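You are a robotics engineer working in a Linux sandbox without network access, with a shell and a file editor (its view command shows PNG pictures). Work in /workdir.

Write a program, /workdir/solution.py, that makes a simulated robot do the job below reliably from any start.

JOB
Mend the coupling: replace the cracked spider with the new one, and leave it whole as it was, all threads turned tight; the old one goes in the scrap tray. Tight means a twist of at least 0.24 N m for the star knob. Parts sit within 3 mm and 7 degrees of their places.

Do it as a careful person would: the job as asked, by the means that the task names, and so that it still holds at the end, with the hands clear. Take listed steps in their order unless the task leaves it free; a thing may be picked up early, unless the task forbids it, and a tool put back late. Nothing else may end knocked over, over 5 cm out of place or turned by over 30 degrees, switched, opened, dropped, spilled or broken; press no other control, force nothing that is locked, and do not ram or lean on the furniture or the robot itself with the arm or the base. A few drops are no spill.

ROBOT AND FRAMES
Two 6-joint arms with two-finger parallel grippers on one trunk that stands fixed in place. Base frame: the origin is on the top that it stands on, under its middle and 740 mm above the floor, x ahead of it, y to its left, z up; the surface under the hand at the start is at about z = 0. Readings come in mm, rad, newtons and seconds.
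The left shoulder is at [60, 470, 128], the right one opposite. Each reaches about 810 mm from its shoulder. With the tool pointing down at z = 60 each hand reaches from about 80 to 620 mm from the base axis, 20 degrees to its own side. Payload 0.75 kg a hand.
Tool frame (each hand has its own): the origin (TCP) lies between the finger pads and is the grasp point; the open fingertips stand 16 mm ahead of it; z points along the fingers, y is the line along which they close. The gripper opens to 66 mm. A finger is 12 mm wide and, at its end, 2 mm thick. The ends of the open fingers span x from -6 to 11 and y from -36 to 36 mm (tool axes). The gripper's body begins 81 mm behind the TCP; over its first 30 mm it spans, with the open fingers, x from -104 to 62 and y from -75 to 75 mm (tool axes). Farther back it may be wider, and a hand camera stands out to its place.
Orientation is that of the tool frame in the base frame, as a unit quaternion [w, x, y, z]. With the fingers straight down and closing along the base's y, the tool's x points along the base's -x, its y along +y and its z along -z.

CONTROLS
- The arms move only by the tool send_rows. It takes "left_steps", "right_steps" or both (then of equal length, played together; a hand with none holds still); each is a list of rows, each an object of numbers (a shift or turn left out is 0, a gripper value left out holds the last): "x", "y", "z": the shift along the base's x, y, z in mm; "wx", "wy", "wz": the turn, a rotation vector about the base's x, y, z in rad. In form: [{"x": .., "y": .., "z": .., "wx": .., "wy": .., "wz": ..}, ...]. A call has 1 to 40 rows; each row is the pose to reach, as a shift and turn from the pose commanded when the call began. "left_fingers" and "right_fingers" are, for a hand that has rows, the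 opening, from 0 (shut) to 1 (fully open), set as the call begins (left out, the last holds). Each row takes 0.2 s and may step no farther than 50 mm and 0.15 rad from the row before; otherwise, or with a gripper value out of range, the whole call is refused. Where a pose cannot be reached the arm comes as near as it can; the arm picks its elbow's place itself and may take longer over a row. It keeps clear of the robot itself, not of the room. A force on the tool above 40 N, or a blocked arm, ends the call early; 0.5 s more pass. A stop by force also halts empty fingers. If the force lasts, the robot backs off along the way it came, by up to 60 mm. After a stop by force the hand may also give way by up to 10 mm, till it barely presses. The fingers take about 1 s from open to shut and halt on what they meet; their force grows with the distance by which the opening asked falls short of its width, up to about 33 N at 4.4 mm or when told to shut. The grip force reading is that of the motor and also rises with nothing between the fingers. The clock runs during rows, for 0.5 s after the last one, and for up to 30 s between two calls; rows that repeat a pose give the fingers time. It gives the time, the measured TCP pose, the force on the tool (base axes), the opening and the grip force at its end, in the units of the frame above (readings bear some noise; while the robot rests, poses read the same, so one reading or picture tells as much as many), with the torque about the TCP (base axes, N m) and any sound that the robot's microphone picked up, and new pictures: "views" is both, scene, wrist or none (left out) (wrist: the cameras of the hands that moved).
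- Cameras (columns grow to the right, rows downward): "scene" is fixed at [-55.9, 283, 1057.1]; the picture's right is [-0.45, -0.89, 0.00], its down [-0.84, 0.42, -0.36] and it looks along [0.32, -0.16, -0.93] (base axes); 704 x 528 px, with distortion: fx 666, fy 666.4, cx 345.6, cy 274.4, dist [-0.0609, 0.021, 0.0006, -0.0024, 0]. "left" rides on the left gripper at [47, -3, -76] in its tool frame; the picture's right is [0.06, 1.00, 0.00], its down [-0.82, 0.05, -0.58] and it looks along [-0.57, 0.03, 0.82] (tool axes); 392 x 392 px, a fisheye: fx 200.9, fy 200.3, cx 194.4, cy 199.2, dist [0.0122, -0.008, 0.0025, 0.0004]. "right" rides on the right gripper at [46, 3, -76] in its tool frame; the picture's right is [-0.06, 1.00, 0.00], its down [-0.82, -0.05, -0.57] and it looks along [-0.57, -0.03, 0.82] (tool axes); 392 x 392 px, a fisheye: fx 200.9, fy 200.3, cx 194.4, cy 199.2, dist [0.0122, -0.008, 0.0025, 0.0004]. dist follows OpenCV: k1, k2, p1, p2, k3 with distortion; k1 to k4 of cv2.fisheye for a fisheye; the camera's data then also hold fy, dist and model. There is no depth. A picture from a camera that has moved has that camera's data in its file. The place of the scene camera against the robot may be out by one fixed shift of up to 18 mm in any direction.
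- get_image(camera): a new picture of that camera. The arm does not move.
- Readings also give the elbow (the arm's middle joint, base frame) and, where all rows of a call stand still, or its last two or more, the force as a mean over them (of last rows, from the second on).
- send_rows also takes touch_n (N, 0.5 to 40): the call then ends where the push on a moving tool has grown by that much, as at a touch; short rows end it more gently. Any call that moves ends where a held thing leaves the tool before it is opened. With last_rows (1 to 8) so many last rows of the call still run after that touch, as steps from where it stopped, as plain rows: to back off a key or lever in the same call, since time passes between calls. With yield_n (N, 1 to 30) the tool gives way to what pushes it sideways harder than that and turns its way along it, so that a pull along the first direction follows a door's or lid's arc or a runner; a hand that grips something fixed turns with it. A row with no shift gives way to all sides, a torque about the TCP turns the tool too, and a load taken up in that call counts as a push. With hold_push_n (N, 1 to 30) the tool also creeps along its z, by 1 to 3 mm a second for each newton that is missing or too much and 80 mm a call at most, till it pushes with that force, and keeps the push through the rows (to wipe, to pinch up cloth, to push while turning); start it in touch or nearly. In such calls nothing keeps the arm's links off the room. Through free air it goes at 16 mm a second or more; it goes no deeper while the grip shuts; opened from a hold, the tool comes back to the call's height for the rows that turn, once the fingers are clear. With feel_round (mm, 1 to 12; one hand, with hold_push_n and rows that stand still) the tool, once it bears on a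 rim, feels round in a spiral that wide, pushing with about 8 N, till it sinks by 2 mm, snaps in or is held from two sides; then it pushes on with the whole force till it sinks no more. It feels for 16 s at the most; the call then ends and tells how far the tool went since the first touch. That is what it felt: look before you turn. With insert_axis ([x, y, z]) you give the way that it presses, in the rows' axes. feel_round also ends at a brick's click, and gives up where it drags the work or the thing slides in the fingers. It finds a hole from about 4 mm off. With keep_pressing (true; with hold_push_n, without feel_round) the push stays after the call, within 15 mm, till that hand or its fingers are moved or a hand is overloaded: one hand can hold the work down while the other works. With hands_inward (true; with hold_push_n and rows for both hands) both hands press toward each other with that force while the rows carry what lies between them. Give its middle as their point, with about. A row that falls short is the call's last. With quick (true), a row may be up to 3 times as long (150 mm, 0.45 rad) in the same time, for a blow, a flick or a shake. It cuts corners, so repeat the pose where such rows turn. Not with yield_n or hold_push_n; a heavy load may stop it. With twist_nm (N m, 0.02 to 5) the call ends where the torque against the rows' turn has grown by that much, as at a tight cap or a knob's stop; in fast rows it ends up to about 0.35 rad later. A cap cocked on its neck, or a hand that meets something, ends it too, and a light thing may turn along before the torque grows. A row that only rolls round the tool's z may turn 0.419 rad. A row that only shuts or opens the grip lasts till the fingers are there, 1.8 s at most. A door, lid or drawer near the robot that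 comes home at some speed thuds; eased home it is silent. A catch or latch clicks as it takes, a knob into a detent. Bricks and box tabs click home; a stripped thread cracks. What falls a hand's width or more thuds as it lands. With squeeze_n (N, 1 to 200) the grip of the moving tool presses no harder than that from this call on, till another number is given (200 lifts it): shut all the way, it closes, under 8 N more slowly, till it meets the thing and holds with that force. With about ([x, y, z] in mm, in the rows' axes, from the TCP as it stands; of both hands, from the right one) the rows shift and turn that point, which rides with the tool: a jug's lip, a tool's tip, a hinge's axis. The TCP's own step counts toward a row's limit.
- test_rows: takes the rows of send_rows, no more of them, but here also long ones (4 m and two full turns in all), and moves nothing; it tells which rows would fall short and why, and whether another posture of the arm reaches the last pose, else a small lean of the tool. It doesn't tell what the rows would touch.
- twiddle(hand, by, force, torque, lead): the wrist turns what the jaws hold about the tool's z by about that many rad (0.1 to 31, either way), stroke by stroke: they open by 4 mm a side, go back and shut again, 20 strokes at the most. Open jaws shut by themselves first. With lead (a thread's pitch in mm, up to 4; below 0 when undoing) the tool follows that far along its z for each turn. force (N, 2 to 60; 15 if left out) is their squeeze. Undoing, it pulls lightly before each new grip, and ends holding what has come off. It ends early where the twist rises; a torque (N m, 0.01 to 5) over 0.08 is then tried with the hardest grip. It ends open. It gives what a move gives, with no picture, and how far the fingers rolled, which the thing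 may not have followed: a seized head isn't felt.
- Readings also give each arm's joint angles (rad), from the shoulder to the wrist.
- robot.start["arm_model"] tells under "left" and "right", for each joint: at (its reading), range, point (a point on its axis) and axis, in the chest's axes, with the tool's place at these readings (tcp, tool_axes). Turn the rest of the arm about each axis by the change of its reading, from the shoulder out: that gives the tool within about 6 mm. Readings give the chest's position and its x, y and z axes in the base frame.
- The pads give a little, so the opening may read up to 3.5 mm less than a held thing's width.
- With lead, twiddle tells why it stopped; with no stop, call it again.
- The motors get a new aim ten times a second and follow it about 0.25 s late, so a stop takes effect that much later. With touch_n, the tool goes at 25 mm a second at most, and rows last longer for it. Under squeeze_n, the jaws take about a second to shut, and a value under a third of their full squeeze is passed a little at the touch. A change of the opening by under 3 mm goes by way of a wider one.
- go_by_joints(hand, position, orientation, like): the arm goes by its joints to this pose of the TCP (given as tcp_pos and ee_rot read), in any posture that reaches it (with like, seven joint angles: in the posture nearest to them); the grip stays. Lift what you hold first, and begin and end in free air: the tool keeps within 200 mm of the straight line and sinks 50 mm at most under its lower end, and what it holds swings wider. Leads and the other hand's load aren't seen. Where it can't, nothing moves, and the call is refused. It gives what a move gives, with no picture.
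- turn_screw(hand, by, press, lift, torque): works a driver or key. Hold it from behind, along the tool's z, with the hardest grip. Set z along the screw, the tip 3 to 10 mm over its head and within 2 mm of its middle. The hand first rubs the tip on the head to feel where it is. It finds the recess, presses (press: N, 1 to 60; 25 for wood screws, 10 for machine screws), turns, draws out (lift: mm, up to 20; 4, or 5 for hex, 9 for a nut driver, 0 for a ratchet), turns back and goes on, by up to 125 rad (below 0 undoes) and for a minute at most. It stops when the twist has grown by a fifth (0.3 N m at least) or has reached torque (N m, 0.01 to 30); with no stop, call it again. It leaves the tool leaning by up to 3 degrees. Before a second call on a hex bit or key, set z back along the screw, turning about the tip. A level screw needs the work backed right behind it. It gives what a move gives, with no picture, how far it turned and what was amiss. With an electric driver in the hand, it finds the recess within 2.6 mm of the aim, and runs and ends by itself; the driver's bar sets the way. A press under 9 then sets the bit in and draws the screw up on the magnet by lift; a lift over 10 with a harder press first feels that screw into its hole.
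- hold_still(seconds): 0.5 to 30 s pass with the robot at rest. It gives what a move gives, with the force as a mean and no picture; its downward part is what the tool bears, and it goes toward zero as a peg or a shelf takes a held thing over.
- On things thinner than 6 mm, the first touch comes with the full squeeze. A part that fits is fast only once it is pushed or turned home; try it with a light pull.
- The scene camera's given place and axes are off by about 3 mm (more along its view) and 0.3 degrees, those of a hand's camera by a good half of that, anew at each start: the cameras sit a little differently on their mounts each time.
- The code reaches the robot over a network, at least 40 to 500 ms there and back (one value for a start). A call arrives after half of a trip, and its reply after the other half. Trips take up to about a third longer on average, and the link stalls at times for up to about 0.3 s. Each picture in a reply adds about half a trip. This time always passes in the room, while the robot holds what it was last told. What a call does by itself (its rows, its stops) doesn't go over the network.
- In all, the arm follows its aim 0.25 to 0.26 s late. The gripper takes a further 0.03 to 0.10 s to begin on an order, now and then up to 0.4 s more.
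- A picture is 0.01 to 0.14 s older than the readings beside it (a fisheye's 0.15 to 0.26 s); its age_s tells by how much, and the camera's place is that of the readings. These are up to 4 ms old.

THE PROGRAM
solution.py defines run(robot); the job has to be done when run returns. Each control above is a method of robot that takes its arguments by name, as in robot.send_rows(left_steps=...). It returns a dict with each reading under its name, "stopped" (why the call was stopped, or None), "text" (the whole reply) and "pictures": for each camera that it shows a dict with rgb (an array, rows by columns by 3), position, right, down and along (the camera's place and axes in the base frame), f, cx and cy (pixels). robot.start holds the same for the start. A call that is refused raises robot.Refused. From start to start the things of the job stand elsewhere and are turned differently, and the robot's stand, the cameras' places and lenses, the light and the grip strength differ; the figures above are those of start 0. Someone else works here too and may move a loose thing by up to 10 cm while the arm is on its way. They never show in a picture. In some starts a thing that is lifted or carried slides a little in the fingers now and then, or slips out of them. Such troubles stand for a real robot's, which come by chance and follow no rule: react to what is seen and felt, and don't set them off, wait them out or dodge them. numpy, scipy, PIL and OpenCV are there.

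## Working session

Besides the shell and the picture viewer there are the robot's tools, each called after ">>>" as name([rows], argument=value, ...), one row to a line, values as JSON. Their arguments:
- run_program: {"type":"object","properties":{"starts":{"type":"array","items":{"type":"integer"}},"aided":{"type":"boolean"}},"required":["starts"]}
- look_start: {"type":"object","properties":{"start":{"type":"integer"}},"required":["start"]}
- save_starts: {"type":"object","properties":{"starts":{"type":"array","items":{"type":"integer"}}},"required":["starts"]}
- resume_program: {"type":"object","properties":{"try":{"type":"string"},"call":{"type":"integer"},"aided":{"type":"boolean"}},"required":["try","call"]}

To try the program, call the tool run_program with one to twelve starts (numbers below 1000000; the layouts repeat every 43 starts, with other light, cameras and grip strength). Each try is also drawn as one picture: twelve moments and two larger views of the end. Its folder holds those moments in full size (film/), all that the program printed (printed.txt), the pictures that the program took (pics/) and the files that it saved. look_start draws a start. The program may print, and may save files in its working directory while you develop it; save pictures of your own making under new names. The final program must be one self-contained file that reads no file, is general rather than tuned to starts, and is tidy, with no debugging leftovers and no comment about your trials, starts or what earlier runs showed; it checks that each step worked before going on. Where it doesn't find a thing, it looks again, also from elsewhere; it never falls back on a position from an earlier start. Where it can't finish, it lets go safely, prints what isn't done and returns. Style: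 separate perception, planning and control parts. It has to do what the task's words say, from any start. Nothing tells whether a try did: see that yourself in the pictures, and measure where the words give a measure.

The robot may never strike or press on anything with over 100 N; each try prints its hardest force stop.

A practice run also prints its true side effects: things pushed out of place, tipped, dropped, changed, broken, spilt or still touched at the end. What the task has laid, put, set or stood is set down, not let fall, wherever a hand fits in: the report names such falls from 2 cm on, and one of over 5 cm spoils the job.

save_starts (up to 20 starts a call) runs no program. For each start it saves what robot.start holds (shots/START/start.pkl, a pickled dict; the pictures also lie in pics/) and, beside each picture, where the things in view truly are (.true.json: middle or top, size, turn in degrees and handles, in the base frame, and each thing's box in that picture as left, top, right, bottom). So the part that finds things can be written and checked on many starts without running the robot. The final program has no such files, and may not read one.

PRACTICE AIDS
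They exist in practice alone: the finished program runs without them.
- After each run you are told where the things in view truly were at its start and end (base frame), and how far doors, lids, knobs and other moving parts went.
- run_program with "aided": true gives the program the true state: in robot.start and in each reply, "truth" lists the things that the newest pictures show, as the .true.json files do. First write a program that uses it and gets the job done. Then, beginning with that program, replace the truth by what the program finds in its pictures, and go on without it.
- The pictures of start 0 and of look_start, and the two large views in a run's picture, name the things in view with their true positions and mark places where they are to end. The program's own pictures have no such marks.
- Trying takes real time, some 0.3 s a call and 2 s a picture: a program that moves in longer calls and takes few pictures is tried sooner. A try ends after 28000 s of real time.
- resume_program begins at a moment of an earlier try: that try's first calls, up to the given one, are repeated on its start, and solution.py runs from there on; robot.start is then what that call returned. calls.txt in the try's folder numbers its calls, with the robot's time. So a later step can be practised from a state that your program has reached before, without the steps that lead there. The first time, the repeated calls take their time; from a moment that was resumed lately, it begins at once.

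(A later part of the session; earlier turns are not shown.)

```bash
cd /workdir && cat src/i_job.py
```

```text
# ======================================================================================
# Control, part 2: looking, picking up, setting down and fitting.
# ======================================================================================

REST = (230.0, 440.0, 290.0)
ROCKING = (0, 1, 2, -1, -2, -3, -4, 3, 4, 0)   # turns, in units of its play, that coax a part in where it catches
LOOKOUTS = [((200, 300, 280), 0), ((170, 170, 260), -40), ((230, 170, 250), -95), ((170, 190, 260), 80)]
MORE_LOOKOUTS = [((300, 220, 250), -60), ((290, 200, 250), -150), ((280, 300, 270), 50), ((220, 250, 250), -170)]


def mirrored(arm, position, yaw=0.0):
    """A pose given for the left arm, on this arm's side."""
    sign = np.sign(arm.kinematics.shoulder[1])
    return tool_pose(np.multiply(position, (1, sign, 1)), sign * yaw * DEG)


def hand_view(arm, shot):
    view = View(shot.picture)
    tool = nudged(shot.reading, arm.calibration.predict(shot.joints)[0])
    view.pose = tool @ arm.mount
    hide_hand(view, tool, shot.width)
    return view


class Worker:
    def __init__(self, robot):
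        self.robot, self.bench = robot, Bench()
        self.arms = [Arm(robot, side) for side in ("left", "right")]

    def other(self, arm):
        return self.arms[arm is self.arms[0]]

    def holder(self, part):
        return next((arm for arm in self.arms if arm.part is part), None)

    # ---- looking ----

    def tour(self, arm, lookouts):
        """Take a shot from each of these high places, and from them find the camera's true place on the hand."""
        shots = []
        arm.resync()
        for position, yaw in lookouts:
            arm.follow([mirrored(arm, position, yaw)])
            shots.append(arm.shot())
        arm.follow([mirrored(arm, REST)])
        arm.resting = True
        arm.mount = true_mount([(View(shot.picture), shot.width) for shot in shots], arm.stated_mount)
        TRACE('mount', (arm.mount - arm.stated_mount)[:3, 3])
        return [(arm, shot) for shot in shots]

    def survey(self):
        """Look over the bench with all cameras, and find the fixture, the new spider and the tray."""
        bench, shots = self.bench, []
        for arm in self.arms:
            arm.follow([mirrored(arm, REST)], FULL_OPENING)
        for lookouts in (LOOKOUTS, MORE_LOOKOUTS):
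            shots += self.tour(self.arms[0], lookouts) + self.tour(self.arms[1], lookouts)
            fixture = sight_fixture([hand_view(arm, shot) for arm, shot in shots])
            if fixture is not None:
                break
        else:
            raise Failure("the coupling was not found")
        bench.set_frame(fixture)
        for arm, shot in shots:
            self.learn(arm, shot)
        bench.set_frame(best_frame(fixture, [arm.calibration for arm in self.arms]))
        TRACE('F', bench.fixture.pose[:3, 3], yaw_of(bench.fixture.pose) / DEG)
        views = [hand_view(arm, shot) for arm, shot in shots] + self.overview()
        for view in views:
            bench.ground.carve(view)
        for part in (bench.new_spider, bench.tray):
            self.locate(part, views)
        for body in bench.bodies():
            bench.ground.plain |= ndimage.binary_dilation(shadow(body.corners()), iterations=3)
        bench.whole = False

    def locate(self, part, views):
        """Find a part for the first time, in these views or in further ones."""
        further = ([view] for view in self.sweep(self.bench.fixture.pose[:3, 3]))
        if not any(self.bench.search(some, part) for some in itertools.chain([views], further)):
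            raise Failure(f"the {part.name} was not found")

    def overview(self):
        """The scene camera's view, if the fixture shows well enough in it to put its pose right."""
        view = View(self.robot.get_image(camera="scene")["pictures"]["scene"])
        covariance = np.diag(np.square([8, 8, 8, 0.003, 0.003, 0.015]))
        found = self.bench.register(view, self.bench.fixture.pose[:3, 3], covariance)
        if found:
            view.pose = found[0] @ view.pose
        return [view] if found else []

    def learn(self, arm, shot):
        """Calibrate the arm on what this shot shows of the fixture."""
        error, covariance = arm.calibration.predict(shot.joints)
        tool = nudged(shot.reading, error)
        if arm.part:
            arm.part.pose = tool @ arm.grip
        found = self.bench.register(hand_view(arm, shot), tool[:3, 3], covariance)
        if found:
            arm.calibration.add(shot.joints, difference(found[0] @ tool, shot.reading), found[1].information)

    def look(self, arm, fresh_grip=False):
        """Take a picture, and learn from it where the hand is and how it holds its part."""
        shot = arm.shot()
        self.feel_grip(arm)
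        self.learn(arm, shot)
        view = hand_view(arm, shot)
        self.bench.ground.carve(view)
        if arm.part:
            arm.grip = self.bench.measure_grip(view, arm.part, arm.tool, arm.grip, fresh_grip)
        return view

    def feel_grip(self, arm):
        part = arm.part
        if part and abs(arm.width - part.kind.grip_width) > 7:
            part.pose, part.state, arm.part = arm.tool @ arm.grip, LOST, None
            raise Mishap(f"the {part.name} is no longer in the fingers")

    def look_from(self, arm, goal):
        self.travel(arm, goal, None if arm.part else FULL_OPENING)
        return self.look(arm)

    def sweep(self, position):
        """Views of the bench, from over this position at first and then from farther and farther off."""
        for arm in (arm for arm in self.arms if not arm.resting):
            if arm.tool[2, 3] < 110:
                arm.rise(110 - arm.tool[2, 3])
            yield self.look(arm)
        arm = self.nearest_arm(position)
        for tool in plan_looks(self.bench, arm.kinematics, position, ((20, 230), (100, 200))):
            yield self.look_from(arm, tool)
        for lookouts, arm in itertools.product((LOOKOUTS, MORE_LOOKOUTS), (arm, self.other(arm))):
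            yield from (self.look_from(arm, mirrored(arm, *lookout)) for lookout in lookouts)
            self.rest(arm)
            yield from self.overview()

    def inspect(self, part, views=()):
        """Look closely at the place where a part is thought to be, and learn how it lies there, if it does."""
        arm = self.nearest_arm(part.middle)
        looks = plan_looks(self.bench, arm.kinematics, part.middle, slant_offsets(part), self.bench.bodies([part]))
        try:
            close = [self.look_from(arm, tool) for tool in looks]
            views = close if len(close) > 1 else [*close, *views]
            if views and not self.bench.identify(views, part):
                part.state = LOST
        except Mishap:
            part.state = LOST
            raise
        return part.state == LOOSE

    def find(self, part):
        """Find a part that is not where it was, from as many sides as it takes."""
        TRACE('HUNT', part.name)
        last, views, tried = part.middle, [], []
        at_seat = part.kind is not TRAY and norm(last[:2] - self.bench.seat(part)[:2, 3]) < 30

        def visits(place):
            return sum(norm(place - before) < 35 for before in tried)

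        for view in self.sweep(last):
            views.append(view)
            if at_seat and self.bench.search_seat(view, part):
                return
            places = self.bench.strays(views, part, last)
            place = min(places, key=lambda at: (visits(at), norm(at[:2] - last[:2])), default=None)
            if place is not None and visits(place) < 2:
                tried.append(place)
                part.lay(part.standing, upright(place - part.standing.solids[0].centre))
                if self.inspect(part, views[-3:]):
                    return
        raise Failure(f"the {part.name} was not found")

    def hunt(self, part):
        """Find a lost part and, if it has fallen, look after the things that it may have struck."""
        last = part.middle
        self.find(part)
        if last[2] > 45 and part.state == LOOSE:
            for thing in self.bench.neighbours(part, [last, part.middle], 50):
                if not self.inspect(thing):
                    self.find(thing)

    def sight(self, arm, part, limit=np.inf):
        """Measure a part from where the hand is now. It should lie within `limit` of where it was thought to be."""
        before, fit = part.pose, self.bench.track(self.look(arm), part)
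        move = difference(part.pose, before)
        if fit is None and part.state == LOOSE or norm(move[:3]) + part.kind.radius * abs(move[5]) > limit:
            # The turn of the hub's jaws does not show from above, so a hub that has moved needs a closer look.
            if part.state == LOOSE and (fit is None or fit.support < 0.8 or part.standing is HUB):
                part.state = LOST
            raise Mishap(f"the {part.name} is not where it was")

    # ---- moving ----

    def travel(self, arm, goal, opening=None):
        if not self.other(arm).resting:
            self.rest(self.other(arm))
        self.route(arm, goal, opening)

    def route(self, arm, goal, opening=None):
        arm.follow(plan_route(arm.kinematics, Obstacles(self.bench), arm.tool, goal, arm.hull(opening or 0)), opening)
        if arm.unsure:
            arm.resync()

    def rest(self, arm):
        self.route(arm, mirrored(arm, REST))
        arm.resting = True

    def draw_back(self):
        """After a mishap: take stock of the grip, and raise the working hand out of whatever it is in."""
        for arm in (arm for arm in self.arms if not arm.resting):
            arm.play([arm.command] * 4)
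            arm.unsure = True
            with contextlib.suppress(Mishap):
                self.feel_grip(arm)
            if arm.part is None:
                arm.set_fingers(np.clip(arm.width + 16, 46, FULL_OPENING))
            height = Obstacles(self.bench).rise_needed(arm.tool, arm.hull(), 10.0)
            if height > 0:
                arm.rise(min(height + 5, HOVER))

    def nearest_arm(self, position):
        return max(self.arms, key=lambda arm: arm.kinematics.spare_reach(tool_pose(position, 0)))

    # ---- handling ----

    def reach_for(self, arm, part, hold):
        """Bring the open fingers round a part, to the pose `hold` in its frame, following it by eye."""
        kind = part.kind

        def grip(rise=0.0):
            return shifted(squared(part) @ hold, UP * rise)

        self.travel(arm, grip(HOVER), open_for(kind))
        self.sight(arm, part, 15)
        clear = kind.depth - kind.grip_height + 22
        arm.settle(grip(clear), 0.9)
        self.sight(arm, part, 8)
        free, arm.aim = np.maximum(arm.burden(), 0), grip(clear)
        if arm.sink(grip()[2, 3], free, 6.0, 7.0):
            raise Mishap(f"the fingers came down on something at the {part.name}")
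        for _ in range(3):
            self.sight(arm, part, 8)
            miss = difference(grip(), arm.tool)
            TRACE('at grip', miss[:3], miss[3:] / DEG)
            if norm(miss[:2]) < 1.0 and abs(miss[2]) < 2.0:
                break
            arm.settle(grip(), 0.7)

    def clasp(self, arm, part):
        grip = inverse(arm.tool) @ part.pose
        arm.play([arm.command] * 5, 0)
        TRACE('clasp', part.name, arm.width, arm.force)
        if abs(arm.width - part.kind.grip_width) > 4:
            part.state = LOST
            raise Mishap(f"the fingers did not close rightly on the {part.name}")
        grip[1, 3] -= apply(grip, part.solids[0].centre)[1]
        arm.grip = grip

    def lift(self, arm, part, height):
        arm.part, part.state = part, HELD
        arm.rise(height, 3.0)
        TRACE('lifted', part.name, difference(arm.tool, arm.aim)[:3], arm.force)
        self.look(arm, fresh_grip=True)

    def pick_up(self, arm, part, hold):
        height = part.kind.entry + 10 if part.state == SEATED else 20
        self.reach_for(arm, part, hold)
        self.clasp(arm, part)
        self.lift(arm, part, height)

    def let_go(self, arm, part, state):
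        """Open the fingers, draw them off the part, and look at it."""
        arm.ease()
        part.pose, part.state, arm.part = arm.tool @ arm.grip, state, None
        arm.play([arm.command] * 3, min(part.kind.grip_width + 15, FULL_OPENING))
        arm.rise(HOVER)

    def lower(self, arm, place):
        """Stand the held part at the place below it, and see that it stands there."""
        part = arm.part
        arm.settle(shifted(place @ inverse(arm.grip), UP * 7), 2.5, 2)
        if not arm.sink(arm.aim[2, 3] - 18, arm.burden(), 3.0) or (arm.tool @ arm.grip)[2, 3] > place[2, 3] + 9:
            raise Mishap(f"the {part.name} did not come to rest where it should")
        self.let_go(arm, part, LOST if part.kind.fallen else LOOSE)
        if part.state == LOOSE:
            part.pose = levelled(part.pose, place[2, 3])
            self.sight(arm, part)

    def park(self, arm, taker=None, square=()):
        """Set the held part down on the bench, as upright as the grip allows, where it can be picked up again:
        by the hand `taker` in one of the `square` grips, if those are given."""
        part = arm.part
        taker = arm if taker is None or part.kind.fallen else taker
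        for kind, rest in rests_for(part, inverse(arm.grip), part.kind):
            wanted = raising_grips(part, kind) if kind.fallen else square
            place = plan_spot(self.bench, part, arm.grip, kind, rest,
                              arm.kinematics, taker.kinematics, self.other(arm).kinematics, wanted)
            if place is not None:
                break
        else:
            raise Failure(f"there is no free place for the {part.name}")
        self.travel(arm, shifted(place @ inverse(arm.grip), UP * HOVER))
        odd = self.bench.unexpected(self.look(arm), kind, place)
        if len(odd):
            self.bench.ground.block(odd)
            raise Mishap(f"the place for the {part.name} is not free")
        self.lower(arm, place)

    def choose_grip(self, arm, part, square, rounds):
        """The hand and the grip with which to pick up a loose part, or None. A grip that only serves to move it
        is liked less with each round than one that raises it or, for this arm, than one of the `square` grips."""
        if part.kind.fallen:
            ways = [(hand, raising_grips(part, part.kind), 0.0) for hand in self.arms]
        else:
            ways = [(arm, square, 0.0)]
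        ways += [(hand, all_grips(part.kind), rounds * (4.5 if part.kind.fallen else 2.5)) for hand in self.arms]
        plans = []
        for hand, holds, extra in ways:
            cost, hold = plan_grip(self.bench, hand.kinematics, part, holds)
            plans.append((cost + extra, hand, hold))
        TRACE('fetch', part.name, [round(float(m[0]), 2) for m in plans])
        cost, *choice = min(plans, key=itemgetter(0))
        return choice if np.isfinite(cost) else None

    def fetch(self, arm, part, yaws, make_room=True):
        """Get a loose part into this hand, squarely and at one of these yaws. If it has fallen over, or lies too far
        off or too near to something for that, either hand first moves it, or its neighbour, to lie better."""
        square = [grip_on(part.standing, yaw) for yaw in yaws]
        for rounds in range(1, 11):
            if part.state == LOST:
                self.hunt(part)
            if part.state != HELD:
                choice = self.choose_grip(arm, part, square, rounds)
                if choice is None:
                    self.make_room(part, self.bench.neighbours(part, [part.middle], 25) if make_room else [])
                    continue
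                hand, hold = choice
                TRACE('hold', hand.side, tool_yaw(squared(part) @ hold) / DEG, 180 - tilt_of(squared(part) @ hold) / DEG, hold[:3, 3])
                part.reached_at.append(squared(part) @ hold)
                self.pick_up(hand, part, hold)
            upright_in_hand = arm.part is part and not part.kind.fallen
            if upright_in_hand and any(alike(inverse(arm.grip), hold, 20, 10 * DEG) for hold in square):
                return
            self.park(self.holder(part), arm, square)
        raise Failure(f"the {part.name} could not be brought within reach")

    def make_room(self, part, neighbours):
        """Move the nearest of a part's neighbours away from it."""
        if not neighbours:
            raise Failure(f"neither hand can get at the {part.name}")
        thing, arm = neighbours[0], self.nearest_arm(neighbours[0].middle)
        self.fetch(arm, thing, thing.standing.grip_yaws, make_room=False)
        self.park(arm)

    def put_in(self, arm, seat, yaw):
        """Offer the held part to its seat, twice if need be.
        If it will not go in, set it down, to be looked at and gripped anew."""
        part = arm.part
        for width in (3, 5):
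            free = self.line_up(arm, seat, yaw)
            if self.work_in(arm, free, seat[2, 3] + part.kind.thread, width):
                return
            self.draw_back()
        self.park(arm)
        part.state = LOST
        raise Mishap(f"the {part.name} did not go home")

    def line_up(self, arm, seat, yaw):
        """Bring the held part just over its seat, the tool turned near to `yaw`. Returns the arm's burden there."""
        kind = arm.part.kind

        def goal(rise):
            extra = wrap(tool_yaw(seat @ inverse(arm.grip)) - yaw)
            return shifted(seat @ spun(wrap(extra, kind.symmetry) - extra) @ inverse(arm.grip), UP * rise)

        self.travel(arm, goal(kind.entry + 28))
        self.look(arm)
        for _ in range(3):
            arm.settle(goal(kind.entry + 4), 0.45, 6)
            self.look(arm)
            miss = difference(goal(kind.entry + 4), arm.tool)
            TRACE('over seat', miss[:3], miss[3:] / DEG)
            if norm(miss[:2]) < 0.6 and norm(miss[3:]) < 0.8 * DEG:
                break
        if norm(miss[:2]) > 3.0 or norm(miss[3:]) > 3.5 * DEG:
            raise Mishap(f"the {arm.part.name} could not be lined up with its seat")
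        free, arm.aim = arm.burden(), goal(kind.entry + 4)
        return free

    def work_in(self, arm, free, home, width):
        """Lower the held part till its foot is at the height `home`. Where it catches, rock it, and then
        feel round this widely. Returns whether it went in."""
        def gap():
            TRACE('offered', arm.part.name, (arm.tool @ arm.grip)[2, 3] - home, rocked / DEG, arm.twist - twist)
            return (arm.tool @ arm.grip)[2, 3] - home

        twist, rocked, play = arm.twist, 0.0, arm.part.kind.play
        lowest = arm.aim[2, 3] - arm.part.kind.entry - 14
        for angle in np.multiply(ROCKING, play) if play else [0.0]:
            if angle != rocked and np.sign(rocked - angle) * (arm.twist - twist) < 0.4:
                arm.roll(angle - rocked, 0.03)
                rocked = angle
            arm.sink(lowest, free)
            if gap() < 2.5:
                return True
        arm.feel_round(width)
        return gap() < 4.0
```

View /workdir/runs/025_start148/film.png

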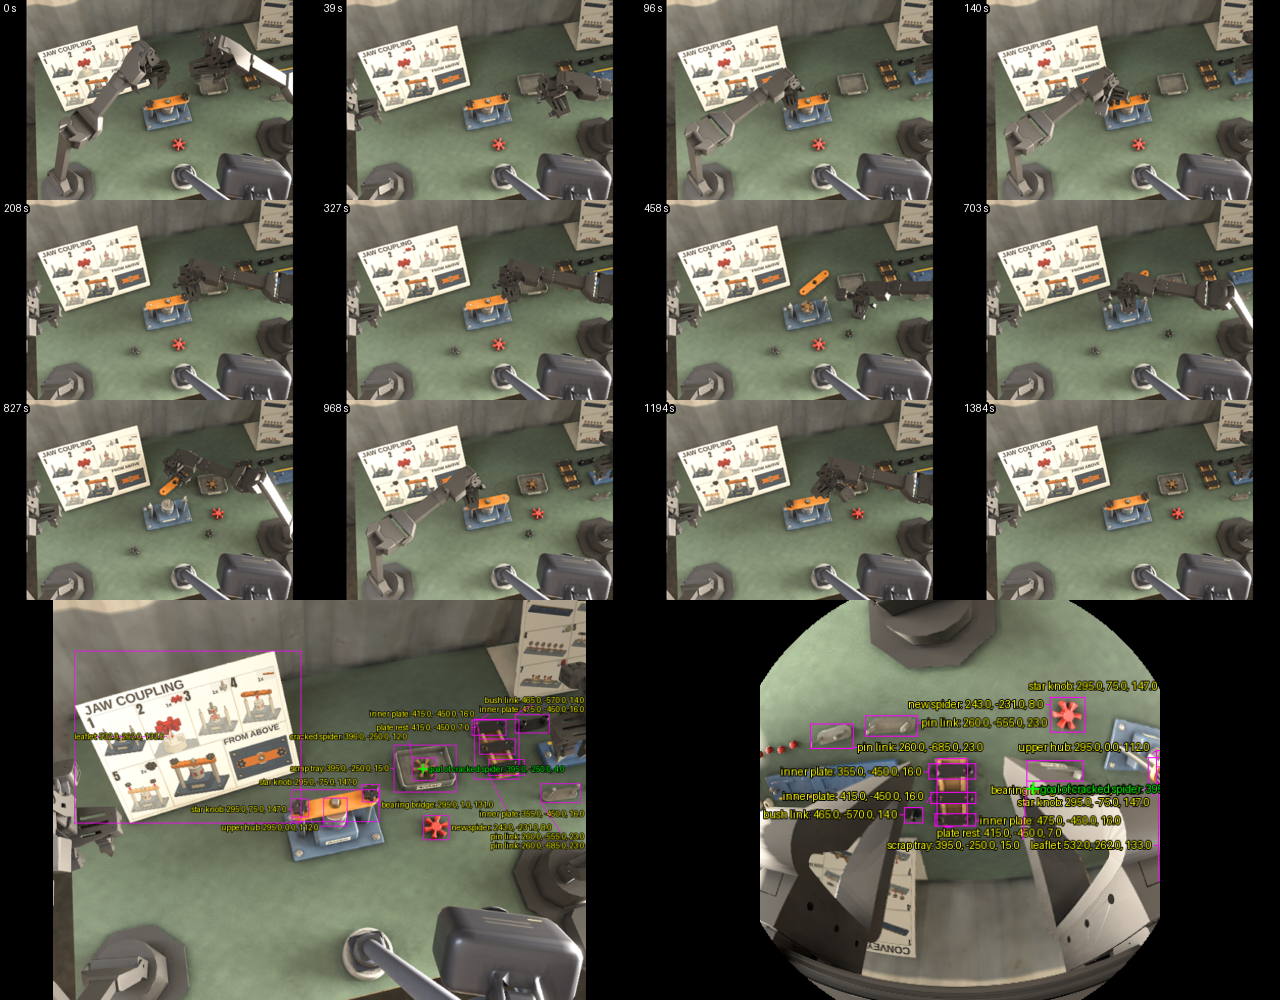

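```bash
cd /workdir && awk '{print}' runs/025_start148/calls.txt | awk -F'[ \t]+' 'NR>=280 && NR<=440' | cut -c1-150; ls runs/025_start148/pics | head -300 | tr '\n' ' '
```

```text
280 593.9 s send_rows
281 594.8 s send_rows
282 597.3 s send_rows
283 598.2 s send_rows
284 600.4 s send_rows
285 602.7 s send_rows
286 603.6 s send_rows
287 608.1 s send_rows
288 609.0 s send_rows
289 611.3 s send_rows
290 613.8 s send_rows
291 616.3 s send_rows
292 618.6 s send_rows
293 620.9 s send_rows
294 623.2 s send_rows
295 624.1 s send_rows
296 626.6 s send_rows
297 628.9 s send_rows
298 629.8 s send_rows
299 631.3 s send_rows
300 632.7 s send_rows
301 633.8 s send_rows
302 634.9 s send_rows
303 636.4 s send_rows
304 637.5 s send_rows
305 638.6 s send_rows
306 639.7 s send_rows
307 642.2 s send_rows
308 643.3 s send_rows
309 645.0 s send_rows
310 654.5 s send_rows
311 656.0 s send_rows
312 657.9 s send_rows
313 659.2 s send_rows
314 660.1 s go_by_joints
315 661.0 s send_rows
316 663.4 s send_rows
317 665.9 s send_rows
318 668.2 s send_rows
319 670.5 s send_rows
320 672.8 s send_rows
321 675.1 s send_rows
322 676.0 s send_rows
323 678.5 s send_rows
324 679.4 s send_rows
325 680.9 s send_rows
326 682.2 s send_rows
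327 683.3 s send_rows
328 684.4 s send_rows
329 686.1 s send_rows
330 687.2 s send_rows
331 688.3 s send_rows
332 689.4 s send_rows
333 691.9 s send_rows
334 693.0 s send_rows
335 694.7 s send_rows
336 703.5 s send_rows
337 705.0 s send_rows
338 706.7 s send_rows
339 711.6 s send_rows
340 712.5 s go_by_joints
341 713.5 s send_rows
342 716.2 s send_rows
343 717.5 s send_rows
344 718.4 s send_rows
345 719.9 s send_rows
346 722.4 s send_rows
347 723.3 s send_rows
348 725.0 s send_rows
349 726.1 s send_rows
350 728.0 s send_rows
351 728.9 s send_rows
352 734.1 s send_rows
353 735.0 s go_by_joints
354 735.9 s send_rows
355 738.9 s send_rows
356 739.8 s send_rows
357 745.3 s send_rows
358 746.2 s send_rows
359 752.0 s send_rows
360 752.9 s send_rows
361 760.3 s send_rows
362 761.2 s send_rows
363 763.7 s send_rows
364 766.0 s send_rows
365 766.9 s send_rows
366 768.5 s send_rows
367 769.8 s send_rows
368 770.9 s send_rows
369 771.8 s send_rows
370 774.1 s send_rows
371 776.4 s send_rows
372 777.3 s send_rows
373 782.1 s send_rows
374 783.0 s send_rows
375 785.2 s send_rows
376 787.8 s send_rows
377 790.2 s send_rows
378 792.6 s send_rows
379 794.9 s send_rows
380 797.2 s send_rows
381 798.1 s send_rows
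382 799.6 s send_rows
383 800.9 s send_rows
384 802.2 s send_rows
385 803.5 s send_rows
386 804.8 s send_rows
387 806.2 s send_rows
388 807.6 s send_rows
389 808.9 s send_rows
390 809.8 s send_rows
391 811.3 s send_rows
392 813.9 s send_rows
393 814.8 s send_rows
394 821.1 s send_rows
395 822.0 s send_rows
396 824.5 s send_rows
397 827.0 s send_rows
398 829.5 s send_rows
399 832.0 s send_rows
400 832.9 s send_rows
401 834.4 s send_rows
402 835.7 s send_rows
403 836.8 s send_rows
404 837.7 s send_rows
405 840.2 s send_rows
406 842.5 s send_rows
407 845.0 s send_rows
408 847.3 s send_rows
409 848.2 s send_rows
410 850.5 s send_rows
411 852.8 s send_rows
412 853.7 s send_rows
413 859.9 s send_rows
414 860.8 s send_rows
415 863.5 s send_rows
416 865.6 s send_rows
417 867.7 s send_rows
418 869.8 s send_rows
419 872.0 s send_rows
420 874.1 s send_rows
421 875.0 s send_rows
422 877.3 s send_rows
423 878.2 s send_rows
424 879.7 s send_rows
425 881.0 s send_rows
426 882.3 s send_rows
427 883.7 s send_rows
428 885.0 s send_rows
429 886.3 s send_rows
430 887.6 s send_rows
431 888.9 s send_rows
432 890.2 s send_rows
433 891.5 s send_rows
434 892.8 s send_rows
435 894.1 s send_rows
436 895.2 s send_rows
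437 896.7 s send_rows
438 899.2 s send_rows
439 900.1 s send_rows
440 906.2 s send_rows
000_left.json 000_left.png 000_right.json 000_right.png 000_scene.json 000_scene.png 006_left.json 006_left.png 009_left.json 009_left.png 011_left.json 011_left.png 014_left.json 014_left.png 019_right.json 019_right.png 021_right.json 021_right.png 024_right.json 024_right.png 027_right.json 027_right.png 029_scene.json 029_scene.png 032_left.json 032_left.png 036_left.json 036_left.png 041_left.json 041_left.png 096_left.json 096_left.png 098_left.json 098_left.png 106_left.json 106_left.png 110_right.json 110_right.png 115_right.json 115_right.png 119_right.json 119_right.png 176_right.json 176_right.png 178_right.json 178_right.png 189_right.json 189_right.png 191_right.json 191_right.png 196_right.json 196_right.png 200_right.json 200_right.png 203_right.json 203_right.png 206_right.json 206_right.png 213_right.json 213_right.png 215_right.json 215_right.png 220_right.json 220_right.png 224_right.json 224_right.png 226_right.json 226_right.png 230_right.json 230_right.png 236_right.json 236_right.png 238_right.json 238_right.png 246_right.json 246_right.png 248_right.json 248_right.png 250_right.json 250_right.png 254_right.json 254_right.png 258_right.json 258_right.png 263_right.json 263_right.png 266_right.json 266_right.png 268_right.json 268_right.png 270_right.json 270_right.png 281_right.json 281_right.png 283_right.json 283_right.png 286_right.json 286_right.png 291_right.json 291_right.png 294_right.json 294_right.png 296_right.json 296_right.png 302_right.json 302_right.png 314_right.json 314_right.png 316_right.json 316_right.png 320_right.json 320_right.png 324_right.json 324_right.png 327_right.json 327_right.png 330_right.json 330_right.png 332_right.json 332_right.png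 339_right.json 339_right.png 343_right.json 343_right.png 360_right.json 360_right.png 368_right.json 368_right.png 370_right.json 370_right.png 388_right.json 388_right.png 394_right.json 394_right.png 398_right.json 398_right.png 401_right.json 401_right.png 403_right.json 403_right.png 406_right.json 406_right.png 408_right.json 408_right.png 410_right.json 410_right.png 413_right.json 413_right.png 417_right.json 417_right.png 420_right.json 420_right.png 422_right.json 422_right.png 430_right.json 430_right.png 442_right.json 442_right.png 444_right.json 444_right.png 450_right.json 450_right.png 454_right.json 454_right.png 459_right.json 459_right.png 462_right.json 462_right.png 464_right.json 464_right.png 472_right.json 472_right.png 474_right.json 474_right.png 490_right.json 490_right.png 493_left.json 493_left.png 498_left.json 498_left.png 502_left.json 502_left.png 505_left.json 505_left.png 507_left.json 507_left.png 514_left.json 514_left.png 521_left.json 521_left.png 529_left.json 529_left.png 541_left.json 541_left.png 545_left.json 545_left.png 550_left.json 550_left.png 598_left.json 598_left.png 600_left.json 600_left.png 604_left.json 604_left.png 614_left.json 614_left.png 617_right.json 617_right.png 620_right.json 620_right.png 624_right.json 624_right.png 626_right.json 626_right.png 629_right.json 629_right.png 631_right.json 631_right.png 639_right.json 639_right.png 652_right.json 652_right.png 655_right.json 655_right.png 659_right.json 659_right.png 714_right.json 714_right.png 717_right.json 717_right.png 721_right.json 721_right.png 723_right.json 723_right.png 732_right.json 732_right.png 
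```

```bash
cd /workdir && cat > sheet148.py <<'E'
import sys,glob,os
from PIL import Image, ImageDraw
d,a,b,out=sys.argv[1],int(sys.argv[2]),int(sys.argv[3]),sys.argv[4]
fs=[f for f in sorted(glob.glob(d+'/pics/*.png')) if a<=int(os.path.basename(f)[:3])<=b]
W=5;S=320
im=Image.new('RGB',(W*S,((len(fs)+W-1)//W)*S))
for i,f in enumerate(fs):
    p=Image.open(f).convert('RGB').resize((S,S));ImageDraw.Draw(p).text((2,2),os.path.basename(f),fill='yellow')
    im.paste(p,((i%W)*S,(i//W)*S))
im.save(out)
E
python3 sheet148.py runs/025_start148 286 403 /tmp/s1.png; cat runs/025_start148/pics/343_right.json | head -c 900
```

```text
{"position": [298.4, -45.6, 206.6], "right": [-0.9967, 0.04, 0.0701], "down": [0.0726, 0.8238, 0.5623], "along": [-0.0353, 0.5656, -0.8239], "f": 200.9, "cx": 194.4, "cy": 199.2, "fy": 200.3, "dist": [0.0122, -0.008, 0.0025, 0.0004], "model": "fisheye", "age_s": 0.187}
```

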